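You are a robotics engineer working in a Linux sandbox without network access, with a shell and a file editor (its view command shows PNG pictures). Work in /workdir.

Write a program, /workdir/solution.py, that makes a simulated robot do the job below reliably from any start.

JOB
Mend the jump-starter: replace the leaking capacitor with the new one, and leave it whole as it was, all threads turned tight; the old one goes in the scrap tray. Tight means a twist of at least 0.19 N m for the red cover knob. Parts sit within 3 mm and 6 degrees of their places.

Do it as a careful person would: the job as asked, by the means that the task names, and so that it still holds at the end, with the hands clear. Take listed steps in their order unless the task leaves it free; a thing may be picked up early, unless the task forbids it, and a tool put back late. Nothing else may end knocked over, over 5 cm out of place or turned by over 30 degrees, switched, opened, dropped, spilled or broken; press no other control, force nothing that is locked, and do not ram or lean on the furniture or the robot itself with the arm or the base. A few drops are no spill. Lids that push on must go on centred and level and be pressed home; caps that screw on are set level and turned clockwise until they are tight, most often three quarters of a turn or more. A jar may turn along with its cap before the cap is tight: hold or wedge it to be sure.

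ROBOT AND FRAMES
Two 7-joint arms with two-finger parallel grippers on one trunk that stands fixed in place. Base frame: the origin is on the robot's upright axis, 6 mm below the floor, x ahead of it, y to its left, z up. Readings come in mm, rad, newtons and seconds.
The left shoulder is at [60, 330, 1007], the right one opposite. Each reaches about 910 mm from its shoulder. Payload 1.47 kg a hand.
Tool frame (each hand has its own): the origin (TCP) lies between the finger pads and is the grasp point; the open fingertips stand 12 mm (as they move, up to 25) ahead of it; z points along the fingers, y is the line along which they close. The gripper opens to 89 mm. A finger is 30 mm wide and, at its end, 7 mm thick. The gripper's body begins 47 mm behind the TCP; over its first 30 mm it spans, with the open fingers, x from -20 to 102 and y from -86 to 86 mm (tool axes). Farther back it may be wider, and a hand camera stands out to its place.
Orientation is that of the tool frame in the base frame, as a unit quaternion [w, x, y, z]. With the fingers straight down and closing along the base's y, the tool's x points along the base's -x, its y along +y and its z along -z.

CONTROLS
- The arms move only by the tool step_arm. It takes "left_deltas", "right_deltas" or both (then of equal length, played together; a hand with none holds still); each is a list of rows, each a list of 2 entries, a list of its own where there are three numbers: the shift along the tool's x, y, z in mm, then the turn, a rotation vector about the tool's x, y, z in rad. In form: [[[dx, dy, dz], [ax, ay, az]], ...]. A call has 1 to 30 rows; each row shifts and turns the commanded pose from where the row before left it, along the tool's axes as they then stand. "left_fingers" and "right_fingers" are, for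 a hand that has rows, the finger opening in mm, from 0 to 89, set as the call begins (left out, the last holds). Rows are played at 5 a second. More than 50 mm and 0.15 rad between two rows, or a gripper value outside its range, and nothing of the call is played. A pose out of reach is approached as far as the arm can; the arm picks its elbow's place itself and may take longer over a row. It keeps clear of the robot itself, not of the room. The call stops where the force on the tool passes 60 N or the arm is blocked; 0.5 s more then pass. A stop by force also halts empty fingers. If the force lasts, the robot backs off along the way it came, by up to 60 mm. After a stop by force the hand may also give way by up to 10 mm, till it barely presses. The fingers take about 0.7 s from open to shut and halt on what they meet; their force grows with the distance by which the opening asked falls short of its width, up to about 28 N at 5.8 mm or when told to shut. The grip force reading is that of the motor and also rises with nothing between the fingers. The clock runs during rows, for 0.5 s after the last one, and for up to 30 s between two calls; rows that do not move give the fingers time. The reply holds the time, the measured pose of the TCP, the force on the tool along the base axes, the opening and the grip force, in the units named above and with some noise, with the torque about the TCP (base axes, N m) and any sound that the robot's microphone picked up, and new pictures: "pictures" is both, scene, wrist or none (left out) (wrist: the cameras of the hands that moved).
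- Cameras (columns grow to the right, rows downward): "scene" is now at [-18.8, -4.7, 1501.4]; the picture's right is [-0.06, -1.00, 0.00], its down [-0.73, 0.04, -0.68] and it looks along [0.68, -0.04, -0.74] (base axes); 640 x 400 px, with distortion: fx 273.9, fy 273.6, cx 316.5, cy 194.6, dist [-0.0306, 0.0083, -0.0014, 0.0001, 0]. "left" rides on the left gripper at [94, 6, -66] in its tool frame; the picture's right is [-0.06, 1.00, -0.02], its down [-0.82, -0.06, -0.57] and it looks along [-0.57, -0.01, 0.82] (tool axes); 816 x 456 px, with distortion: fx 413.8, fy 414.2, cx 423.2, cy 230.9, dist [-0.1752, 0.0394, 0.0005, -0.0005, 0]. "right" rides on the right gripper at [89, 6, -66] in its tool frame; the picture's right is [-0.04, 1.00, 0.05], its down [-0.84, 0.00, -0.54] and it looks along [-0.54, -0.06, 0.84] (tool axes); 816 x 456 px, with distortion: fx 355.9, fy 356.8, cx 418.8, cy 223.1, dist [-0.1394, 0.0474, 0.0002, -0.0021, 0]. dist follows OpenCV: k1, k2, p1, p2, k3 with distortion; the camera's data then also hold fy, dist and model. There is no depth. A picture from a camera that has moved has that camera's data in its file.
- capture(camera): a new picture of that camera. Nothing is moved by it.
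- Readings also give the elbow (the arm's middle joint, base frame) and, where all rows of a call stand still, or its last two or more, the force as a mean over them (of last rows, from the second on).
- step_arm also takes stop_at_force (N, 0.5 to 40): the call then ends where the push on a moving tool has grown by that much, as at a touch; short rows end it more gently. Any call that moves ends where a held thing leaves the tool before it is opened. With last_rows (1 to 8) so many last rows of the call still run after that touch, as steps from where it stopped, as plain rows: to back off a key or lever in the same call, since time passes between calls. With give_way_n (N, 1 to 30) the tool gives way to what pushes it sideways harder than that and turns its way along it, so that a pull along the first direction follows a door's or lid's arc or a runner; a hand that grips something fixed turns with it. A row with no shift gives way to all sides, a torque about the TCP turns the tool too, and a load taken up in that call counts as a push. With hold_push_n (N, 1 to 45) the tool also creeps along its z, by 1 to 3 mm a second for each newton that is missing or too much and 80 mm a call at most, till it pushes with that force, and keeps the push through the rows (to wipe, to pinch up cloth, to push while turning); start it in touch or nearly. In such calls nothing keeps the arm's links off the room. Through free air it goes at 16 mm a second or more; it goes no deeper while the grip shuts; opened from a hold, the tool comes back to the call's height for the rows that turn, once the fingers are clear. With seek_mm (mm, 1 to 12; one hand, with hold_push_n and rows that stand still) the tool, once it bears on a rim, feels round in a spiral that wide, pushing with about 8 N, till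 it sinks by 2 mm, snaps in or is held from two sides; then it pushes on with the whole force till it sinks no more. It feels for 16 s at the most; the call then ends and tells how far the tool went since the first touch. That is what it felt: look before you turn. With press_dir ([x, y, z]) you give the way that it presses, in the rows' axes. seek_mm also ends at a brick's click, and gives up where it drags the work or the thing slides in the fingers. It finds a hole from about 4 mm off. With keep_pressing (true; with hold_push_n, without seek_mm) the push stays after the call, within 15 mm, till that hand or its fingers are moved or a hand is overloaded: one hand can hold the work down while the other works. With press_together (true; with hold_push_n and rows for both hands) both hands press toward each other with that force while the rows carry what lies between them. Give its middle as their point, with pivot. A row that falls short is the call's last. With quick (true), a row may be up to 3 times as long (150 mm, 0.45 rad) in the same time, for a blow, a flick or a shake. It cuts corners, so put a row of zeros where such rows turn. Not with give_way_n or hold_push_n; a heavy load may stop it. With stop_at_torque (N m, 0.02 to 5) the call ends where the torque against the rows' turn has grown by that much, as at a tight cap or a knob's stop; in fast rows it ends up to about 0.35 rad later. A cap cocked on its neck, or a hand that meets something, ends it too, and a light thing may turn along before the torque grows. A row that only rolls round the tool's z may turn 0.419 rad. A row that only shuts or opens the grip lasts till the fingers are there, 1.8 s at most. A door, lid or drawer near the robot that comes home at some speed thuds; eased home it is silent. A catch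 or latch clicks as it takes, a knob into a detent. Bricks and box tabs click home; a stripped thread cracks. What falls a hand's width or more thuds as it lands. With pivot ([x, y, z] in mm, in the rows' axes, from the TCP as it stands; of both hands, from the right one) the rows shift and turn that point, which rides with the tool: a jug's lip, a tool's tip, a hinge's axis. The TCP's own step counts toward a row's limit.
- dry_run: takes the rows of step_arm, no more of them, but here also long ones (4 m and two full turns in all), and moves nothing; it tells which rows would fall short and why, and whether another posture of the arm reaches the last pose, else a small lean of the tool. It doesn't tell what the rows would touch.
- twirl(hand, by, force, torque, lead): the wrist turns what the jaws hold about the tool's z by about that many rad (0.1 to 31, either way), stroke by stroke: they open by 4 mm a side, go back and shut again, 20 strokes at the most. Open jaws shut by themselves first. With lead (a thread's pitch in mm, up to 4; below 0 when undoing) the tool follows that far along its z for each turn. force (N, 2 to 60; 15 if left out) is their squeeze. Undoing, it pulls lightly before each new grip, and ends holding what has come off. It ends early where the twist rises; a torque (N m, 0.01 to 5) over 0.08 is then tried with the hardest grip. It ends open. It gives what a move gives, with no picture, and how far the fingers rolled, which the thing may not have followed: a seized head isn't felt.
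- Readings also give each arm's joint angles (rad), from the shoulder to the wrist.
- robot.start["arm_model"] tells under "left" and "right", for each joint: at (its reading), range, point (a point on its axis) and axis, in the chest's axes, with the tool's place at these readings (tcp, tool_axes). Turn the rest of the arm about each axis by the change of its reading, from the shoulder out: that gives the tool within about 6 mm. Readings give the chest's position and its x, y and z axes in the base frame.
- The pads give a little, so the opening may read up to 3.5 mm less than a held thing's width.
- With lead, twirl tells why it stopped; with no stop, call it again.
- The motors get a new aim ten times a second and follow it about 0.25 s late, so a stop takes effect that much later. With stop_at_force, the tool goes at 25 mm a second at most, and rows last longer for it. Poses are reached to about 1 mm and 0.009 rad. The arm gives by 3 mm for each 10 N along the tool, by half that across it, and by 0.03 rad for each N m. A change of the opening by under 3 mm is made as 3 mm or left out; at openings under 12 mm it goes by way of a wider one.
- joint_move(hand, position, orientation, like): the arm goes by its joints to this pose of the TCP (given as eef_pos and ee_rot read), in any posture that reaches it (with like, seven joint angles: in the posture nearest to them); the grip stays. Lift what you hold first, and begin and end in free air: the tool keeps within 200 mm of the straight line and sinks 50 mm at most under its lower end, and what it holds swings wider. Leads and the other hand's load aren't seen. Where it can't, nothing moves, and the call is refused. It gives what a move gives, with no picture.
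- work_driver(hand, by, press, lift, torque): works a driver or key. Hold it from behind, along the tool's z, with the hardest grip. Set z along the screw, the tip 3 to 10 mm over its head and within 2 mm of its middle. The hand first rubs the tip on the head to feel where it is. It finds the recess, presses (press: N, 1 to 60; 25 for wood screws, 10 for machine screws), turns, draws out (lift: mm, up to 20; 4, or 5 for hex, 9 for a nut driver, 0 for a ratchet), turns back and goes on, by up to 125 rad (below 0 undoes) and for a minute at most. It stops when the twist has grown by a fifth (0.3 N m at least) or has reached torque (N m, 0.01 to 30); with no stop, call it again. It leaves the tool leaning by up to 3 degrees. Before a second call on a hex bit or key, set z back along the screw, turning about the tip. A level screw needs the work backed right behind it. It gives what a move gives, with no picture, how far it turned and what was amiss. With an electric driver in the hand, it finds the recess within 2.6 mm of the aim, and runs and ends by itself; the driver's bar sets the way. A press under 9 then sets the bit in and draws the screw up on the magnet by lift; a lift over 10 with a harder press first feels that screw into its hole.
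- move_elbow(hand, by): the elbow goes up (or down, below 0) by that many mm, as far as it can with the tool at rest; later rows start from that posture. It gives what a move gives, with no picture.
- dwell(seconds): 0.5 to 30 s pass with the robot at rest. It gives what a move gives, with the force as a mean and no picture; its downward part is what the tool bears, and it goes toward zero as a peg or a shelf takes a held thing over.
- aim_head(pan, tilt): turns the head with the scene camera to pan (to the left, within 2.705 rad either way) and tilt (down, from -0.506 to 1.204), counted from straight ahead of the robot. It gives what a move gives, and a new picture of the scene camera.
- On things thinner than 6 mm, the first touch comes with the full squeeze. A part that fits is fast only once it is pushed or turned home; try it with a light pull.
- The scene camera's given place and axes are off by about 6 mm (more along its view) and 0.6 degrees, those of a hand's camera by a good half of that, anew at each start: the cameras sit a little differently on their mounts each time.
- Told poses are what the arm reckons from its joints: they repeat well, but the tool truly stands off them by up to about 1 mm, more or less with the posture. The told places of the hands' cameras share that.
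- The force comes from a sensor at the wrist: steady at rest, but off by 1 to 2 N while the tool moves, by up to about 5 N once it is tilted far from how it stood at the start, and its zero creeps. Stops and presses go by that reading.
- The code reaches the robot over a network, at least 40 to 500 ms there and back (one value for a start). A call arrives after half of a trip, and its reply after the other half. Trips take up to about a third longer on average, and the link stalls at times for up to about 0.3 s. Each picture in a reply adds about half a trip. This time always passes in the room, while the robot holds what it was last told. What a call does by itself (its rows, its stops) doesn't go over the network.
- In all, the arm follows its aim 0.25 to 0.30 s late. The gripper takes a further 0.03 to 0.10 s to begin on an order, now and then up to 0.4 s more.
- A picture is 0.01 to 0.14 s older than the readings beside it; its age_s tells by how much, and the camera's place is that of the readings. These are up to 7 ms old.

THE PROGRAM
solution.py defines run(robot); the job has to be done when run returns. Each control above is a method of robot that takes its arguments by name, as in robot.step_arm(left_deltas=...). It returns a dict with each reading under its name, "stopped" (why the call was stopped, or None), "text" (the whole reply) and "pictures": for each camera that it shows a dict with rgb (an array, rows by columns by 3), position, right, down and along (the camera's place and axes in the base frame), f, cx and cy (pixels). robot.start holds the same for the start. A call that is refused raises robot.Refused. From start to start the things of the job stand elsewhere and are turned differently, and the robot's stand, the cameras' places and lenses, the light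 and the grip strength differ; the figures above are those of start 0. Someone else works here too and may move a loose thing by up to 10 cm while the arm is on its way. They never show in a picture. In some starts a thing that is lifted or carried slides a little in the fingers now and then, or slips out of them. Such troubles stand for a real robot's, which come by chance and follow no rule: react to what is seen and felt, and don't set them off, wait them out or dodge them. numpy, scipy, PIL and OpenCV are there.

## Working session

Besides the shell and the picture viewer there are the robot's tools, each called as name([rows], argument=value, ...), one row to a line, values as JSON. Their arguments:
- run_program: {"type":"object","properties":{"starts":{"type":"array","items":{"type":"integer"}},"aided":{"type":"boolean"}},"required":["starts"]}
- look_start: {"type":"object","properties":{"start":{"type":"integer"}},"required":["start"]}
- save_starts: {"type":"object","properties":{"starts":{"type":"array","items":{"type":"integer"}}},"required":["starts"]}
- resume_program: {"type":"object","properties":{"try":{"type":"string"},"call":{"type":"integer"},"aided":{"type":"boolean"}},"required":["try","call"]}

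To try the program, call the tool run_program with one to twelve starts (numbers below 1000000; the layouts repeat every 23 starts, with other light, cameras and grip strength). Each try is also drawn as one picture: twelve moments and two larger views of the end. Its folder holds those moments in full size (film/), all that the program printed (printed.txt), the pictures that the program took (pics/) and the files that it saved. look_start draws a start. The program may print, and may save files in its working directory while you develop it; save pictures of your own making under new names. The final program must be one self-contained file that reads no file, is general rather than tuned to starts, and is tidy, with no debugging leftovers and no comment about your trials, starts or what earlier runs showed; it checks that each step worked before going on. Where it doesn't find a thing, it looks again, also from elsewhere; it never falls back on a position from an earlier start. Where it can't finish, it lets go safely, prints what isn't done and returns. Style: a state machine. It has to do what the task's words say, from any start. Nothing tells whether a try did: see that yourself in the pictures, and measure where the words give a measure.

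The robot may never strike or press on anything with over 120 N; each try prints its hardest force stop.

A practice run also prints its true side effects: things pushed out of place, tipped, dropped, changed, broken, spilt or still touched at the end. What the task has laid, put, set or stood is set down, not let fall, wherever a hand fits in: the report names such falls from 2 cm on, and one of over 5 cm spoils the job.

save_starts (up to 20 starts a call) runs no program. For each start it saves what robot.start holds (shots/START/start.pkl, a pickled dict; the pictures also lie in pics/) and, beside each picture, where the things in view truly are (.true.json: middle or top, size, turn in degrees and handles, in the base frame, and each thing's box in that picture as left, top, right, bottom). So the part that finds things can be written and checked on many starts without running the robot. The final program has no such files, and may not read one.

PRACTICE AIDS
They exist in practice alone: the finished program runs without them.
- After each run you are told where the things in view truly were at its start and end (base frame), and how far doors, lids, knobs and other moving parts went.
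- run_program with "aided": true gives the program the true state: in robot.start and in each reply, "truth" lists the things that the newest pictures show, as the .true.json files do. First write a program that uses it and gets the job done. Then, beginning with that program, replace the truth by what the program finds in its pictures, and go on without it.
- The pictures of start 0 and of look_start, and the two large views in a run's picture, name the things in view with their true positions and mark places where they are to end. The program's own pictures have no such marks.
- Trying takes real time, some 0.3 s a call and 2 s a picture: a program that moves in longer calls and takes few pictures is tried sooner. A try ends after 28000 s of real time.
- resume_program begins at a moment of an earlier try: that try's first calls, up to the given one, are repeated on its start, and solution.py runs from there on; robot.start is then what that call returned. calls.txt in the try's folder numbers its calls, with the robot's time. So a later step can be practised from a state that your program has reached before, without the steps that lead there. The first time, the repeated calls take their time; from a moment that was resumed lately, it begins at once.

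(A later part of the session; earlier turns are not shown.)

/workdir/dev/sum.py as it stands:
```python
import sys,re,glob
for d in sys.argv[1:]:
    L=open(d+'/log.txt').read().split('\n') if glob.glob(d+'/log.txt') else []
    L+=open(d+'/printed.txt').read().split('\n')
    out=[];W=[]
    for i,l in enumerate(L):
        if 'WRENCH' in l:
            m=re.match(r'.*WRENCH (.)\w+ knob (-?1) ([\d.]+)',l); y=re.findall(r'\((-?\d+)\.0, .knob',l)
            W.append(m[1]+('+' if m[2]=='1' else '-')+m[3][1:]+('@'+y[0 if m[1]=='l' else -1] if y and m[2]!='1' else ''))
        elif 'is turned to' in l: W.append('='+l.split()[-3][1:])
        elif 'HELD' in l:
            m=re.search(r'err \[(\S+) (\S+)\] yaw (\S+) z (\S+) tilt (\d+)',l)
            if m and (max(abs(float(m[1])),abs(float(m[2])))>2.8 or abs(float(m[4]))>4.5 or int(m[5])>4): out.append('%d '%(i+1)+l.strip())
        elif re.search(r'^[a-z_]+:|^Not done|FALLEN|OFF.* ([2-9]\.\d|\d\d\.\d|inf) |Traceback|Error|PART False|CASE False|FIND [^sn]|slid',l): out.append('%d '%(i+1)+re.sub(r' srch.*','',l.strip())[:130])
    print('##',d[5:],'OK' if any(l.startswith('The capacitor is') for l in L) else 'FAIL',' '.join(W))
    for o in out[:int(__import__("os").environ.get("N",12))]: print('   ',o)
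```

run_program(starts=[100,101,102,103,109,112], aided=true)

```text
start 100: the program ran to its end; ended at 675 s after 281 calls; force stops 0; side effects: none; picture: runs/028_start100/film.png
truly, at the start (base frame, mm): capacitor middle [638.0, 137.0, 768.0], turned 163.0 degrees; black cover middle [685.0, -15.0, 802.0], turned -87.0 degrees; red cover knob middle [681.0, 59.0, 833.0], turned -87.0 degrees; red cover knob middle [690.0, -90.0, 833.0], turned -87.0 degrees; jump scrap top [659.0, -205.0, 739.0], turned -90.0 degrees; boxed cell middle [585.0, -338.0, 755.0], turned -60.0 degrees; scrap tray middle [659.0, -205.0, 749.0], turned -90.0 degrees
truly, at the end (base frame, mm): capacitor middle [638.0, 137.0, 768.0], turned 163.0 degrees; black cover middle [686.0, -16.0, 802.0], turned -86.0 degrees; red cover knob middle [577.0, 99.0, 743.0], turned -132.0 degrees; red cover knob middle [689.0, 157.0, 749.0], turned -151.0 degrees; jump scrap top [659.0, -205.0, 739.0], turned -90.0 degrees; shipping label middle [705.0, -512.0, 810.0], turned -87.0 degrees; boxed cell middle [585.0, -338.0, 755.0], turned -60.0 degrees; card pack middle [692.0, -347.0, 748.0], turned -130.0 degrees; label feeder middle [738.0, -511.0, 772.0], turned -87.0 degrees; shipping box left bottom flap middle [612.0, -652.0, 743.0], turned to 0.0 degrees (shut 90.0, open 0.0); scrap tray middle [659.0, -205.0, 749.0], turned -90.0 degrees; shipping box front bottom flap middle [595.0, -677.0, 737.0], turned to 0.0 degrees (shut 90.0, open 0.0); shipping box left wall middle [685.0, -691.0, 743.0], turned to 2.0 degrees (shut 90.0, open 0.0); shipping box left top flap middle [758.0, -729.0, 743.0], turned to 0.0 degrees (shut 90.0, open 0.0); shipping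 box back bottom flap middle [525.0, -810.0, 746.0], turned to 0.0 degrees (shut 90.0, open 0.0)
truly, parts that move: shipping box left bottom flap turns from 90 (shut) to 0 (open) degrees: 0 at the start, 0 to 0 on the way, 0 at the end; shipping box front bottom flap turns from 90 (shut) to 0 (open) degrees: 0 at the start, 0 to 0 on the way, 0 at the end; shipping box left wall turns from 90 (shut) to 0 (open) degrees: 2 at the start, 2 to 2 on the way, 2 at the end; shipping box left top flap turns from 90 (shut) to 0 (open) degrees: 0 at the start, 0 to 0 on the way, 0 at the end; shipping box back bottom flap turns from 90 (shut) to 0 (open) degrees: 0 at the start, 0 to 0 on the way, 0 at the end

start 101: the program ran to its end; ended at 527 s after 259 calls; force stops 0; side effects: jump old was dropped, not set down; picture: runs/028_start101/film.png
truly, at the start (base frame, mm): capacitor middle [599.0, 8.0, 769.0], turned -50.0 degrees; black cover middle [687.0, 66.0, 800.0], turned -93.0 degrees; red cover knob middle [691.0, 135.0, 828.0], turned -93.0 degrees; red cover knob middle [684.0, -2.0, 828.0], turned -93.0 degrees; jump scrap top [673.0, -103.0, 742.0], turned -103.0 degrees; boxed cell middle [642.0, -298.0, 757.0], turned -88.0 degrees; scrap tray middle [673.0, -103.0, 753.0], turned -103.0 degrees; card pack middle [726.0, -276.0, 751.0], turned -70.0 degrees
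truly, at the end (base frame, mm): capacitor middle [691.0, 108.0, 786.0], turned -93.0 degrees; capacitor middle [599.0, 8.0, 769.0], turned -50.0 degrees; capacitor middle [686.0, 25.0, 786.0], turned -93.0 degrees; black cover middle [594.0, 141.0, 760.0], turned -94.0 degrees; red cover knob middle [692.0, 208.0, 745.0], turned 42.0 degrees; red cover knob middle [572.0, -50.0, 745.0], turned 174.0 degrees; leaking capacitor middle [684.0, -119.0, 773.0], turned -50.0 degrees; jump scrap top [673.0, -103.0, 742.0], turned -103.0 degrees; shipping label middle [725.0, -414.0, 813.0], turned -84.0 degrees; boxed cell middle [642.0, -298.0, 757.0], turned -88.0 degrees; label feeder middle [758.0, -411.0, 776.0], turned -84.0 degrees; card pack middle [726.0, -276.0, 751.0], turned -70.0 degrees; shipping box left bottom flap middle [618.0, -645.0, 747.0], turned to 0.0 degrees (shut 90.0, open 0.0); shipping box left wall middle [696.0, -619.0, 747.0], turned to 2.0 degrees (shut 90.0, open 0.0); shipping box front bottom flap middle [625.0, -675.0, 740.0], turned to 0.0 degrees (shut 90.0, open 0.0); shipping box middle [706.0, -647.0, 740.0], turned -71.0 degrees
truly, parts that move: shipping box left bottom flap turns from 90 (shut) to 0 (open) degrees: 0 at the start, 0 to 0 on the way, 0 at the end; shipping box left wall turns from 90 (shut) to 0 (open) degrees: 2 at the start, 2 to 2 on the way, 2 at the end; shipping box front bottom flap turns from 90 (shut) to 0 (open) degrees: 0 at the start, 0 to 0 on the way, 0 at the end; shipping box left top flap turns from 90 (shut) to 0 (open) degrees: 0 at the start, 0 to 0 on the way, 0 at the end; shipping box front top flap turns from 90 (shut) to 0 (open) degrees: 0 at the start, 0 to 0 on the way, 0 at the end

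start 102: the program ran to its end; ended at 1208 s after 620 calls; force stops 0; side effects: none; picture: runs/028_start102/film.png
truly, at the start (base frame, mm): capacitor middle [548.0, 247.0, 780.0], turned 80.0 degrees; black cover middle [655.0, 210.0, 813.0], turned -90.0 degrees; red cover knob middle [654.0, 283.0, 844.0], turned -90.0 degrees; red cover knob middle [655.0, 138.0, 844.0], turned -90.0 degrees; jump scrap top [658.0, 29.0, 752.0], turned -93.0 degrees; boxed cell middle [614.0, -202.0, 766.0], turned -107.0 degrees
truly, at the end (base frame, mm): black cover middle [655.0, 210.0, 813.0], turned -89.0 degrees; red cover knob middle [657.0, 254.0, 850.0], turned 7.0 degrees; red cover knob middle [661.0, 368.0, 756.0], turned 18.0 degrees; leaking capacitor middle [660.0, 33.0, 784.0], turned 79.0 degrees; jump scrap top [658.0, 29.0, 752.0], turned -93.0 degrees; shipping box left bottom flap middle [616.0, -464.0, 756.0], turned to 0.0 degrees (shut 90.0, open 0.0); shipping label middle [693.0, -308.0, 823.0], turned -85.0 degrees; shipping box front bottom flap middle [605.0, -493.0, 750.0], turned to 0.0 degrees (shut 90.0, open 0.0); shipping box left wall middle [696.0, -484.0, 756.0], turned to 2.0 degrees (shut 90.0, open 0.0); shipping box middle [689.0, -514.0, 750.0], turned -104.0 degrees; label feeder middle [726.0, -305.0, 786.0], turned -85.0 degrees; shipping box back bottom flap middle [569.0, -638.0, 759.0], turned to 0.0 degrees (shut 90.0, open 0.0); boxed cell middle [614.0, -202.0, 766.0], turned -107.0 degrees; shipping box left top flap middle [776.0, -504.0, 756.0], turned to 0.0 degrees (shut 90.0, open 0.0); jump-starter case middle [653.0, 210.0, 797.0], turned -89.0 degrees; shipping box front top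 flap middle [773.0, -534.0, 750.0], turned to 0.0 degrees (shut 90.0, open 0.0)
truly, parts that move: shipping box left bottom flap turns from 90 (shut) to 0 (open) degrees: 0 at the start, 0 to 0 on the way, 0 at the end; shipping box front bottom flap turns from 90 (shut) to 0 (open) degrees: 0 at the start, 0 to 0 on the way, 0 at the end; shipping box left wall turns from 90 (shut) to 0 (open) degrees: 2 at the start, 2 to 2 on the way, 2 at the end; shipping box back bottom flap turns from 90 (shut) to 0 (open) degrees: 0 at the start, 0 to 0 on the way, 0 at the end; shipping box left top flap turns from 90 (shut) to 0 (open) degrees: 0 at the start, 0 to 0 on the way, 0 at the end; shipping box right bottom flap turns from 90 (shut) to 0 (open) degrees: -0 at the start, -0 to -0 on the way, -0 at the end; shipping box front top flap turns from 90 (shut) to 0 (open) degrees: 0 at the start, 0 to 0 on the way, 0 at the end

start 103: the program ran to its end; ended at 763 s after 371 calls; force stops 0; side effects: jump knob1 on the floor; picture: runs/028_start103/film.png
truly, at the start (base frame, mm): capacitor middle [806.0, 21.0, 770.0], turned 151.0 degrees; black cover middle [684.0, -5.0, 805.0], turned -97.0 degrees; red cover knob middle [693.0, 72.0, 837.0], turned -97.0 degrees; red cover knob middle [675.0, -81.0, 837.0], turned -97.0 degrees; jump scrap top [665.0, -179.0, 739.0], turned -94.0 degrees; boxed cell middle [598.0, -325.0, 755.0], turned -109.0 degrees; scrap tray middle [665.0, -179.0, 750.0], turned -94.0 degrees; jump-starter case middle [683.0, -5.0, 788.0], turned -97.0 degrees; card pack middle [676.0, -324.0, 748.0], turned -111.0 degrees
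truly, at the end (base frame, mm): capacitor middle [806.0, 21.0, 770.0], turned 151.0 degrees; black cover middle [684.0, -5.0, 805.0], turned -97.0 degrees; red cover knob middle [602.0, 183.0, 743.0], turned 97.0 degrees; jump scrap top [665.0, -179.0, 739.0], turned -94.0 degrees; shipping label middle [692.0, -499.0, 810.0], turned -88.0 degrees; boxed cell middle [598.0, -325.0, 755.0], turned -109.0 degrees; label feeder middle [725.0, -498.0, 773.0], turned -88.0 degrees; card pack middle [676.0, -324.0, 748.0], turned -111.0 degrees; scrap tray middle [665.0, -179.0, 750.0], turned -94.0 degrees; shipping box left bottom flap middle [619.0, -719.0, 744.0], turned to 0.0 degrees (shut 90.0, open 0.0); shipping box left wall middle [699.0, -698.0, 744.0], turned to 2.0 degrees (shut 90.0, open 0.0); shipping box left top flap middle [779.0, -677.0, 744.0], turned to 0.0 degrees (shut 90.0, open 0.0); shipping box front bottom flap middle [623.0, -749.0, 737.0], turned to 0.0 degrees (shut 90.0, open 0.0); shipping box middle [707.0, -727.0, 737.0], turned -75.0 degrees
truly, parts that move: shipping box left bottom flap turns from 90 (shut) to 0 (open) degrees: 0 at the start, 0 to 0 on the way, 0 at the end; shipping box left wall turns from 90 (shut) to 0 (open) degrees: 2 at the start, 2 to 2 on the way, 2 at the end; shipping box left top flap turns from 90 (shut) to 0 (open) degrees: 0 at the start, 0 to 0 on the way, 0 at the end; shipping box front bottom flap turns from 90 (shut) to 0 (open) degrees: 0 at the start, 0 to 0 on the way, 0 at the end; shipping box front top flap turns from 90 (shut) to 0 (open) degrees: 0 at the start, 0 to 0 on the way, 0 at the end

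start 109: the program ran to its end; ended at 1186 s after 445 calls; force stops 0; side effects: none; picture: runs/028_start109/film.png
truly, at the start (base frame, mm): capacitor middle [586.0, 105.0, 780.0], turned 139.0 degrees; black cover middle [713.0, 121.0, 813.0], turned -93.0 degrees; red cover knob middle [717.0, 195.0, 844.0], turned -93.0 degrees; red cover knob middle [709.0, 47.0, 844.0], turned -93.0 degrees; jump scrap top [717.0, -70.0, 751.0], turned -79.0 degrees; boxed cell middle [658.0, -219.0, 787.0], turned -93.0 degrees; jump-starter case middle [712.0, 121.0, 797.0], turned -93.0 degrees
truly, at the end (base frame, mm): capacitor middle [586.0, 105.0, 780.0], turned 139.0 degrees; black cover middle [706.0, 118.0, 824.0], turned -92.0 degrees; red cover knob middle [715.0, 273.0, 755.0], turned -137.0 degrees; red cover knob middle [618.0, 39.0, 755.0], turned 78.0 degrees; jump scrap top [717.0, -70.0, 751.0], turned -79.0 degrees; shipping label middle [753.0, -400.0, 822.0], turned -84.0 degrees; label feeder middle [785.0, -396.0, 785.0], turned -84.0 degrees; boxed cell middle [658.0, -219.0, 787.0], turned -93.0 degrees; shipping box left bottom flap middle [680.0, -630.0, 755.0], turned to 0.0 degrees (shut 90.0, open 0.0); shipping box left wall middle [752.0, -591.0, 755.0], turned to 2.0 degrees (shut 90.0, open 0.0); shipping box front bottom flap middle [691.0, -659.0, 749.0], turned to 0.0 degrees (shut 90.0, open 0.0); card pack middle [759.0, -236.0, 758.0], turned -84.0 degrees; shipping box middle [767.0, -617.0, 749.0], turned -61.0 degrees; shipping box left top flap middle [825.0, -551.0, 755.0], turned to 0.0 degrees (shut 90.0, open 0.0); jump-starter case middle [712.0, 120.0, 797.0], turned -93.0 degrees
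truly, parts that move: shipping box left bottom flap turns from 90 (shut) to 0 (open) degrees: 0 at the start, 0 to 0 on the way, 0 at the end; shipping box left wall turns from 90 (shut) to 0 (open) degrees: 2 at the start, 2 to 2 on the way, 2 at the end; shipping box front bottom flap turns from 90 (shut) to 0 (open) degrees: 0 at the start, 0 to 0 on the way, 0 at the end; shipping box left top flap turns from 90 (shut) to 0 (open) degrees: 0 at the start, 0 to 0 on the way, 0 at the end; shipping box front top flap turns from 90 (shut) to 0 (open) degrees: 0 at the start, 0 to 0 on the way, 0 at the end

start 112: the program ran to its end; ended at 669 s after 293 calls; force stops 0; side effects: jump knob1 on the floor; picture: runs/028_start112/film.png
truly, at the start (base frame, mm): capacitor middle [553.0, 125.0, 775.0], turned 20.0 degrees; black cover middle [693.0, 158.0, 811.0], turned -90.0 degrees; red cover knob middle [693.0, 236.0, 843.0], turned -90.0 degrees; red cover knob middle [692.0, 80.0, 843.0], turned -90.0 degrees; jump scrap top [667.0, -47.0, 745.0], turned -87.0 degrees; boxed cell middle [583.0, -204.0, 759.0], turned -103.0 degrees; scrap tray middle [667.0, -47.0, 755.0], turned -87.0 degrees; card pack middle [669.0, -195.0, 753.0], turned -99.0 degrees; jump-starter case middle [692.0, 158.0, 793.0], turned -90.0 degrees; shipping label middle [702.0, -363.0, 816.0], turned -87.0 degrees
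truly, at the end (base frame, mm): capacitor middle [552.0, 126.0, 775.0], turned 19.0 degrees; black cover middle [692.0, 158.0, 811.0], turned -90.0 degrees; red cover knob middle [692.0, 315.0, 749.0], turned 43.0 degrees; red cover knob middle [155.0, 305.0, 9.0], turned -15.0 degrees; jump scrap top [667.0, -47.0, 745.0], turned -87.0 degrees; shipping label middle [702.0, -363.0, 816.0], turned -87.0 degrees; label feeder middle [735.0, -361.0, 778.0], turned -87.0 degrees; shipping box left bottom flap middle [664.0, -573.0, 749.0], turned to 0.0 degrees (shut 90.0, open 0.0); shipping box front bottom flap middle [669.0, -603.0, 743.0], turned to 0.0 degrees (shut 90.0, open 0.0); boxed cell middle [583.0, -204.0, 759.0], turned -103.0 degrees; shipping box left wall middle [743.0, -550.0, 749.0], turned to 2.0 degrees (shut 90.0, open 0.0); shipping box middle [752.0, -579.0, 743.0], turned -74.0 degrees; card pack middle [669.0, -195.0, 753.0], turned -99.0 degrees; shipping box left top flap middle [823.0, -527.0, 749.0], turned to 0.0 degrees (shut 90.0, open 0.0); jump-starter case middle [691.0, 158.0, 793.0], turned -91.0 degrees; shipping box back bottom flap middle [711.0, -747.0, 752.0], turned to 0.0 degrees (shut 90.0, open 0.0)
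truly, parts that move: shipping box left bottom flap turns from 90 (shut) to 0 (open) degrees: 0 at the start, 0 to 0 on the way, 0 at the end; shipping box front bottom flap turns from 90 (shut) to 0 (open) degrees: 0 at the start, 0 to 0 on the way, 0 at the end; shipping box left wall turns from 90 (shut) to 0 (open) degrees: 2 at the start, 2 to 2 on the way, 2 at the end; shipping box left top flap turns from 90 (shut) to 0 (open) degrees: 0 at the start, 0 to 0 on the way, 0 at the end; shipping box back bottom flap turns from 90 (shut) to 0 (open) degrees: 0 at the start, 0 to 0 on the way, 0 at the end; shipping box front top flap turns from 90 (shut) to 0 (open) degrees: 0 at the start, 0 to 0 on the way, 0 at the end
```

```bash
cd /workdir && N=40 python3 dev/sum.py runs/028* | grep -v "HELD\|slipped out" | cut -c1-115
```

```text
## 028_start100 FAIL r+.02 l+.07
    162 inject: drop right knob
    182 FIND right knob up ('[569.7 209.3 735.2]', '')
    191 FALLEN right knob head [569.3 210.8 735.2] 170 
    223 FALLEN right knob side [572.7 158.6 735.2] -89 err [0.7 -1.4] yaw -89.4 z 6.2 tilt 90
    253 FALLEN right knob side [689.2 159.4 735.2] -242 err [0.2 2.4] yaw 88.9 z 6.2 tilt 90
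    254 put_right: no hand gets at the right knob
    278 FALLEN right knob side [689.3 159.3 735.2] -242 err [0.3 2.3] yaw 88.9 z 6.2 tilt 90
    279 put_right: no hand gets at the right knob
    303 FALLEN right knob side [689.4 159.4 735.2] -241 err [0.4 2.4] yaw 89.8 z 6.2 tilt 90
    304 put_right: no hand gets at the right knob
    328 FALLEN right knob side [686.9 160.1 735.2] -235 err [-2.1 3.1] yaw -84.2 z 6.2 tilt 90
    329 put_right: no hand gets at the right knob
    353 FALLEN right knob side [686.8 160.1 735.2] -236 err [-2.2 3.1] yaw -84.9 z 6.2 tilt 90
    354 put_right: no hand gets at the right knob
    356 Not done: the old capacitor is not in the scrap tray; the new capacitor is not fitted; the jump-starter is 
## 028_start101 FAIL l+.03 r+.08
    160 inject: drop right knob
    179 FIND right knob up ('[573.7 -49.9 738.7]', 'err [-0.3 0.1] yaw 1.1 z 0.7 tilt 0')
    189 FALLEN right knob up [573.8 -50.0 738.7] -5 err [-0.2 -0.0] yaw -1.9 z 0.7 tilt 0
    230 inject: drop cover
    249 FIND cover up ('[594.7 141.0 738.7]', 'err [0.7 0.0] yaw 0.4 z 0.7 tilt 0')
    272 inject: drop leaking capacitor
    293 FIND leaking capacitor side ('[833.1 -26.0 738.7]', 'err [149.1 93.0] yaw -48.2 z -3.3 tilt 0')
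    295 scrap_capacitor: no hand gets at the leaking capacitor
    314 scrap_capacitor: no hand gets at the leaking capacitor
    333 scrap_capacitor: no hand gets at the leaking capacitor
    352 scrap_capacitor: no hand gets at the leaking capacitor
    354 Not done: the old capacitor is not in the scrap tray; the new capacitor is not fitted; the jump-starter is 
## 028_start102 FAIL l+.06 r+.02
    169 inject: drop right knob
    189 FIND right knob up ('[630.7 379.3 747.4]', '')
    198 FALLEN right knob head [630.4 382.4 747.4] 6 
    232 FALLEN right knob head [657.7 337.1 747.4] -91 err [0.7 1.1] yaw 57.3 z -0.6 tilt 180
    266 FALLEN right knob head [652.8 335.5 747.4] -91 err [0.8 1.5] yaw 67.1 z -0.6 tilt 180
    300 FALLEN right knob side [658.8 358.2 747.4] -90 err [-0.2 -0.8] yaw -89.0 z 4.4 tilt 90
    333 FALLEN right knob side [657.2 378.5 747.4] -196 err [-1.8 1.5] yaw 89.9 z 2.4 tilt 90
    370 FALLEN right knob up [658.0 368.9 747.4] -92 err [0.0 0.9] yaw 73.3 z -0.6 tilt 0
    436 inject: drop leaking capacitor
    498 inject: drop new capacitor
    527 FALLEN new capacitor side [565.7 241.6 747.4] 135 err [1.7 -0.4] yaw 87.7 z 4.4 tilt 91
    558 FALLEN new capacitor side [592.5 369.1 747.4] -120 err [0.5 2.1] yaw 87.7 z 4.4 tilt 91
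    591 FALLEN new capacitor up [592.6 369.1 747.4] -93 err [-0.4 1.1] yaw -21.1 z -0.6 tilt 0
    596 PART False new capacitor [592.6 369.1 747.4] err [-0.4 1.1] yaw -21.1 z -0.6 tilt 0
    597 fit_capacitor: the new capacitor is not where it was
    662 inject: drop cover
    707 inject: drop left knob
    724 FIND left knob side ('[658.3 252.9 835.7]', 'err [1.3 -1.1] yaw 89.7 z 2.7 tilt 90')
    733 FALLEN left knob side [658.1 253.2 835.7] 276 err [1.1 -0.8] yaw 89.5 z 2.7 tilt 90
    734 put_right: no hand gets at the left knob
    758 FALLEN left knob side [657.9 253.2 835.7] 277 err [0.9 -0.8] yaw 89.6 z 2.7 tilt 90
## 028_start103 FAIL r+.04 l+.03
    123 inject: drop left knob
    142 FIND left knob up ('[706.4 122.0 734.9]', '')
    151 FALLEN left knob head [706.8 122.2 734.9] 170 
    184 FALLEN left knob up [600.6 175.3 734.9] -91 err [0.6 0.3] yaw -15.9 z -0.1 tilt 0
    250 inject: drop right knob
    269 FIND right knob up ('[548.7 -97.6 734.9]', 'err [0.7 0.4] yaw -67.0 z -0.1 tilt 180')
    279 FALLEN right knob head [548.6 -99.1 734.9] 8 err [0.6 -1.1] yaw -63.4 z -0.1 tilt 180
    319 FIND right knob up None
    334 FIND right knob up None
    349 FIND right knob up None
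    351 put_right: the right knob is not to be seen
    366 FIND right knob up None
    381 FIND right knob up None
    396 FIND right knob up None
    398 put_right: the right knob is not to be seen
    413 FIND right knob up None
    428 FIND right knob up None
    443 FIND right knob up None
    445 put_right: the right knob is not to be seen
    460 FIND right knob up None
    475 FIND right knob up None
    490 FIND right knob up None
    492 put_right: the right knob is not to be seen
    494 Not done: the old capacitor is not in the scrap tray; the new capacitor is not fitted; the jump-starter is 
## 028_start109 FAIL l+.06 r+.05
    120 inject: drop left knob
    138 FIND left knob up ('[700.0 299.5 748.1]', '')
    147 FALLEN left knob head [701.2 301.4 748.1] 6 
    180 FALLEN left knob side [611.1 239.2 748.1] -89 err [1.1 -2.8] yaw -89.0 z 7.1 tilt 90
    211 FALLEN left knob side [610.4 251.1 748.1] -134 err [-0.6 -1.9] yaw -89.5 z 7.1 tilt 90
    243 FALLEN left knob up [612.9 248.4 748.1] -90 err [0.9 -0.6] yaw 44.7 z 1.1 tilt 0
    350 inject: drop cover
    368 FIND cover up None
    384 FIND cover up None
    398 PART False left knob [715.3 272.8 748.1] err [0.3 -0.2] yaw 51.7 z 1.1 tilt 0
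    400 FIND cover up None
    401 FIND left knob up None
    403 put_right: the cover is not to be seen
    419 FIND cover up None
    435 FIND cover up None
    449 PART False left knob [715.2 272.7 748.1] err [0.2 -0.3] yaw 54.5 z 1.1 tilt 0
    451 FIND cover up None
    452 FIND left knob up None
    454 put_right: the cover is not to be seen
    470 FIND cover up None
    486 FIND cover up None
    500 PART False left knob [715.1 272.9 748.1] err [0.1 -0.1] yaw 58.5 z 1.1 tilt 0
    502 FIND cover up None
    503 FIND left knob up None
    505 put_right: the cover is not to be seen
    521 FIND cover up None
    537 FIND cover up None
    551 PART False left knob [715.1 272.8 748.1] err [0.1 -0.2] yaw 62.7 z 1.1 tilt 0
    553 FIND cover up None
    554 FIND left knob up None
    556 put_right: the cover is not to be seen
    567 CASE False [713.1 120.0 748.1] 87.06 s1.081 err [-0.1 0.1] yaw 0.1 z 1.1 tilt 0
## 028_start112 FAIL l+.04 r+.03
    158 inject: drop right knob
    177 FIND right knob up None
    192 FIND right knob up None
    207 FIND right knob up None
    209 put_right: the right knob is not to be seen
    224 FIND right knob up None
    239 FIND right knob up None
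    254 FIND right knob up None
    256 put_right: the right knob is not to be seen
    271 FIND right knob up None
    286 FIND right knob up None
    301 FIND right knob up None
    303 put_right: the right knob is not to be seen
    318 FIND right knob up None
    333 FIND right knob up None
    348 FIND right knob up None
    350 put_right: the right knob is not to be seen
    365 FIND right knob up None
    380 FIND right knob up None
    395 FIND right knob up None
    397 put_right: the right knob is not to be seen
    399 Not done: the old capacitor is not in the scrap tray; the new capacitor is not fitted; the jump-starter is 
```

```bash
cd /workdir && ls && wc -l src/* && cat build.sh && cat src/a_geom.py src/b_arm.py
```

```text
__pycache__
build.sh
dev
lst.py
mont.py
pics
runs
shots
solution.py
src
src_v018
src_v022
start0
  123 src/a_geom.py
  194 src/b_arm.py
  265 src/c_vision.py
  171 src/d_things.py
  227 src/e_place.py
  322 src/f_hands.py
  465 src/g_job.py
 1767 total
#!/bin/sh
cd /workdir
cat src/[a-g]_*.py > solution.py
[ "$1" = dbg ] && cat dev/dbg.py $2 >> solution.py
python3 -m py_compile solution.py && wc -l solution.py
"""Replaces the leaking capacitor of a jump-starter. Lengths in mm, angles in rad, forces in N."""

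from collections import Counter
from dataclasses import dataclass, replace
from itertools import islice, product

import cv2
import numpy as np
from scipy import ndimage
from scipy.optimize import least_squares
from scipy.spatial.transform import Rotation

DEG = np.pi / 180
UP = np.array([0.0, 0.0, 1.0])


class Trouble(Exception):
    """A step did not work."""


# ---------------------------------------------------------------- geometry

def wrap(angle):
    return (angle + np.pi) % (2 * np.pi) - np.pi


def turn_z(angle):
    c, s = np.cos(angle), np.sin(angle)
    return np.array([[c, -s, 0], [s, c, 0], [0, 0, 1]])


def at_height(point, z):
    return np.array([point[0], point[1], z], float)


PAD_AHEAD = 12.5    # from the TCP to the middle of the shut pads
TIP_AHEAD = 12.3    # from there to the fingertips


@dataclass(frozen=True)
class Pose:
    """Place of a hand: the point between its pads, the direction of its camera side,
    and how far the fingers lean from straight down toward that direction."""
    point: np.ndarray
    heading: float
    lean: float = 0.0

    @classmethod
    def of_tool(cls, tcp, axes):
        return cls(tcp + PAD_AHEAD * axes[:, 2], np.arctan2(axes[1, 0], axes[0, 0]), np.arcsin(axes[2, 0]))

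    @classmethod
    def with_tips_at(cls, point, heading, lean=0.0):
        """The pose whose pads lie over the point and whose lowest finger corner is level with it."""
        return cls(point + UP * (TIP_AHEAD * np.cos(lean) + 15 * abs(np.sin(lean))), heading, lean)

    @property
    def axes(self):
        c, s = np.cos(self.lean), np.sin(self.lean)
        return turn_z(self.heading) @ np.array([[c, 0, s], [0, -1, 0], [s, 0, -c]])

    @property
    def tcp(self):
        return self.point - PAD_AHEAD * self.axes[:, 2]

    def shifted(self, by):
        return replace(self, point=self.point + by)

    def raised(self, by):
        return self.shifted(UP * by)

    def at_height(self, z):
        return replace(self, point=at_height(self.point, z))

    def turned(self, by):
        return replace(self, heading=self.heading + by)


@dataclass(frozen=True)
class Block:
    """Something that stands on the bench, as an upright prism with rounded corners."""
    top: np.ndarray
    half: tuple = (0.0, 0.0)
    yaw: float = 0.0
    radius: float = 0.0
    hollow: bool = False

    def beside(self, points):
        """Level distance of points from the outline, below zero inside."""
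        out = np.abs((points[..., :2] - self.top[:2]) @ turn_z(self.yaw)[:2, :2]) - self.half
        return np.linalg.norm(np.maximum(out, 0), axis=-1) + np.minimum(out.max(-1), 0) - self.radius

    def distance(self, points):
        beside = self.beside(points)
        return np.maximum(np.abs(beside + 2) - 2 if self.hollow else beside, points[..., 2] - self.top[2])


def hand_outline(opening):
    """Points on the fingers, the gripper's body and its camera, in tool axes from the TCP."""
    side = opening / 2
    slabs = [((-15, 15), (side, side + 8), 24), ((-15, 15), (side, side + 11), 8),
             ((-15, 15), (side, side + 20), -8), ((-15, 15), (side, side + 32), -28),
             ((-20, 20), (0, max(side + 42, 62)), -47), ((-20, 102), (0, 50), -47),
             ((-42, 110), (0, 55), -77), ((-50, 50), (0, 55), -120), ((-55, 55), (0, 55), -170)]
    return np.array([(x, sign * y, z) for xs, ys, z in slabs for sign in (1, -1)
                     for x in np.linspace(*xs, 2 + int(np.ptp(xs) / 20))
                     for y in np.linspace(*ys, 2 + int(np.ptp(ys) / 20))])


def finger_hulls(opening):
    outline = hand_outline(opening)
    fingers = outline[outline[:, 2] > -40]
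    return [fingers[sign * fingers[:, 1] >= 0] for sign in (1, -1)]


SIGHT_LINE = np.linspace((23, 0, -13), (69, 0, -48), 4)    # from between the fingers toward the camera


def clearance(pose, outline, blocks):
    points = pose.tcp + np.vstack([outline, SIGHT_LINE]) @ pose.axes.T
    return min(block.distance(points).min() for block in blocks)


# ---------------------------------------------------------------- arms

STILL = [[0, 0, 0], [0, 0, 0]]
OUTSTRETCHED = [0.1, 0.4, 0.0, 1.6, 0.0, 1.2, 0.0]    # the posture with the longest reach


class Link:
    """The robot with its newest readings."""

    def __init__(self, robot):
        self.robot = robot
        self.readings = robot.start

    def call(self, control, **arguments):
        try:
            reply = getattr(self.robot, control)(**arguments)
        except self.robot.Refused as refusal:
            raise Trouble(f"{control} was refused: {refusal}") from refusal
        self.readings = {**self.readings, **reply}
        return reply


class Arm:
    """One arm. It keeps track of the commanded pose, since the robot takes only steps."""

    def __init__(self, link, side):
        self.link = link
        self.side = side
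        self.sign = 1 if side == "left" else -1
        self.shoulder = np.array([60.0, 330.0 * self.sign, 1007.0])
        self.rest = Pose(np.array([560.0, 430.0 * self.sign, 970.0]), 60 * DEG * self.sign)
        self.shut = False
        self.hold = None
        self.adopt_measured()

    def reading(self, name):
        return np.array(self.link.readings[f"{self.side}_{name}"], float)

    @property
    def tool(self):
        w, x, y, z = self.reading("ee_rot")
        return self.reading("eef_pos"), Rotation.from_quat([x, y, z, w]).as_matrix()

    @property
    def measured(self):
        return Pose.of_tool(*self.tool)

    @property
    def gap(self):
        return float(self.reading("finger_gap"))

    @property
    def force(self):
        return self.reading("wrist_force")

    @property
    def twist(self):
        """Torque on the hand about the upright line through its pads, in N m."""
        return (self.reading("ft_torque") - PAD_AHEAD / 1000 * np.cross(self.tool[1][:, 2], self.force))[2]

    def adopt_measured(self):
        self.aim = self.tool
        self.pose = self.measured

    def bearing(self, point):
        return np.arctan2(point[1] - self.shoulder[1], point[0] - self.shoulder[0])

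    def wrist_heading(self, pose):
        """The heading as the wrist counts it: its stop lies where the camera side faces the shoulder."""
        bearing = self.bearing(pose.point)
        return bearing + wrap(pose.heading - bearing)

    def reaches(self, pose):
        along = pose.axes[:, 2]
        flange = pose.tcp - 247 * along - self.shoulder
        stretch = np.hypot(flange @ along, np.linalg.norm(np.cross(flange, along)) - 76)
        roll = abs(wrap(pose.heading - self.bearing(pose.point)))
        return 400 < stretch < 641 and roll < 162 * DEG

    def drawn_in(self, pose):
        """The pose, drawn toward the shoulder and turned off the wrist's stop as far as need be."""
        bearing = self.bearing(pose.point)
        pose = replace(pose, heading=bearing + np.clip(wrap(pose.heading - bearing), -160 * DEG, 160 * DEG))
        nearer = (pose.shifted(turn_z(bearing) @ [-by, 0, 0]) for by in range(0, 300, 4))
        return next((near for near in nearer if self.reaches(near)), pose)

    def on_way_to(self, goal, share):
        """The pose at this share of the way from the commanded one to the goal."""
        start = self.pose
        return Pose(start.point + share * (goal.point - start.point),
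                    start.heading + share * (self.wrist_heading(goal) - self.wrist_heading(start)),
                    start.lean + share * (goal.lean - start.lean))

    def rows_to(self, goal, step, swing):
        """Rows that lead straight from the commanded pose to the goal."""
        start, end = self.pose, self.on_way_to(goal, 1)
        length = np.linalg.norm(end.point - start.point)
        angle = np.hypot(end.heading - start.heading, end.lean - start.lean)
        if start.lean or goal.lean or length > 1:    # only a pure roll may be fast
            swing = min(swing, 0.14)
        count = int(np.ceil(max(length / step, angle / swing, 1)))
        first = 1 if np.allclose(self.aim[1], start.axes, atol=0.002) else 0
        rows = []
        for share in np.arange(first, count + 1) / count:
            pose = self.on_way_to(goal, share)
            tcp, axes = self.aim
            shift = np.round(axes.T @ (pose.tcp - tcp), 1)    # the robot takes no finer steps
            spin = np.round(Rotation.from_matrix(axes.T @ pose.axes).as_rotvec(), 3)
            if abs(spin[2]) > 0.145:
                spin[:2] = 0
            rows.append([shift.tolist(), spin.tolist()])
            self.aim = tcp + axes @ shift, axes @ Rotation.from_rotvec(spin).as_matrix()
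        self.pose = goal
        return rows

    def move(self, *goals, step=40.0, swing=0.41, fingers=None, wait=0, settle=0, **options):
        """Goes through the goals, with still rows before and after. Returns why it was cut short, if so."""
        rows = [row for goal in goals for row in self.rows_to(goal, step, swing)]
        rows = [STILL] * wait + rows + [STILL] * settle
        if fingers is not None:
            self.shut = fingers == 0
            options[f"{self.side}_fingers"] = float(np.clip(fingers, 0, 89))
        for first in range(0, len(rows), 30):
            reply = self.link.call("step_arm", **{f"{self.side}_deltas": rows[first:first + 30]}, **options)
            stop = reply["stopped"] or ("out of reach" if "out of reach" in reply["text"] else None)
            if stop:
                self.adopt_measured()
            if self.hold and ("left the tool" in reply["text"] or abs(self.gap - self.hold.width) > 3.5):
                self.note_loss()
            if stop:
                return stop
        return None

    def note_loss(self):
        hold, self.hold = self.hold, None
        self.adopt_measured()
        hold.part.lose(self.pose.heading - hold.turn)
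        hold.part.astray = True
        raise Trouble(f"the {hold.part.name} has slipped out of the fingers")

    def set_fingers(self, opening, settle=1):
        self.move(fingers=opening, wait=1, settle=settle)

    def reach(self, goal, **options):
        """Goes to a pose in free air and corrects what is left over."""
        if options or np.linalg.norm(self.pose.tcp - goal.tcp) > 0.1 or self.pose.heading != goal.heading:
            self.move(goal, settle=1, **options)
        for _ in range(2):
            tcp, axes = self.tool
            askew = Rotation.from_matrix(axes.T @ goal.axes).magnitude()
            if np.linalg.norm(tcp - goal.tcp) < 0.8 and askew < 0.6 * DEG:
                return
            self.adopt_measured()
            self.move(goal, settle=1)
        if np.linalg.norm(self.measured.point - goal.point) > 3:
            raise Trouble(f"the {self.side} hand does not get to its place")

    def feel(self, goal, force, step=5.0, **options):
        """Goes slowly toward a pose till the hand meets something. Tells whether it did."""
        way = goal.point - self.pose.point
        stop = self.move(goal, step=step, stop_at_force=force, **options)
        if stop and "line" in stop:    # after a touch the commanded pose stays on its line
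            self.pose = goal.shifted(way * ((self.measured.point - goal.point) @ way) / max(way @ way, 1e-6))
            self.aim = self.pose.tcp, self.pose.axes
        return bool(stop)

    def ease(self, goal, force=8.0, **options):
        """Goes slowly to a pose, where nothing should be in the way."""
        if self.feel(goal, force, **options):
            raise Trouble(f"the {self.side} hand met something on its way")

    def touch_down(self, z, force=3.0, beyond=5.0):
        """Lowers the hand till it bears on something, so far under z at most. Returns how far over z it is."""
        height = np.inf
        for _ in range(3):
            touched = self.feel(self.pose.at_height(z - beyond), force, step=1.4)
            before, height = height, self.measured.point[2] - z
            if not touched or height < 1.5 or before - height < 0.7:
                break
        return height

    def seek(self, force, spread):
        """Presses down and feels round till what the hand holds sinks into its place."""
        self.move(settle=5, hold_push_n=force, seek_mm=spread, press_dir=(-UP @ self.pose.axes).round(3).tolist())
        self.adopt_measured()

    def unfold(self):
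        """Takes the rest pose in the posture that reaches farthest."""
        x, y, z, w = Rotation.from_matrix(self.rest.axes).as_quat()
        self.link.call("joint_move", hand=self.side, position=self.rest.tcp.tolist(),
                       orientation=[w, x, y, z], like=OUTSTRETCHED)
        self.adopt_measured()
```

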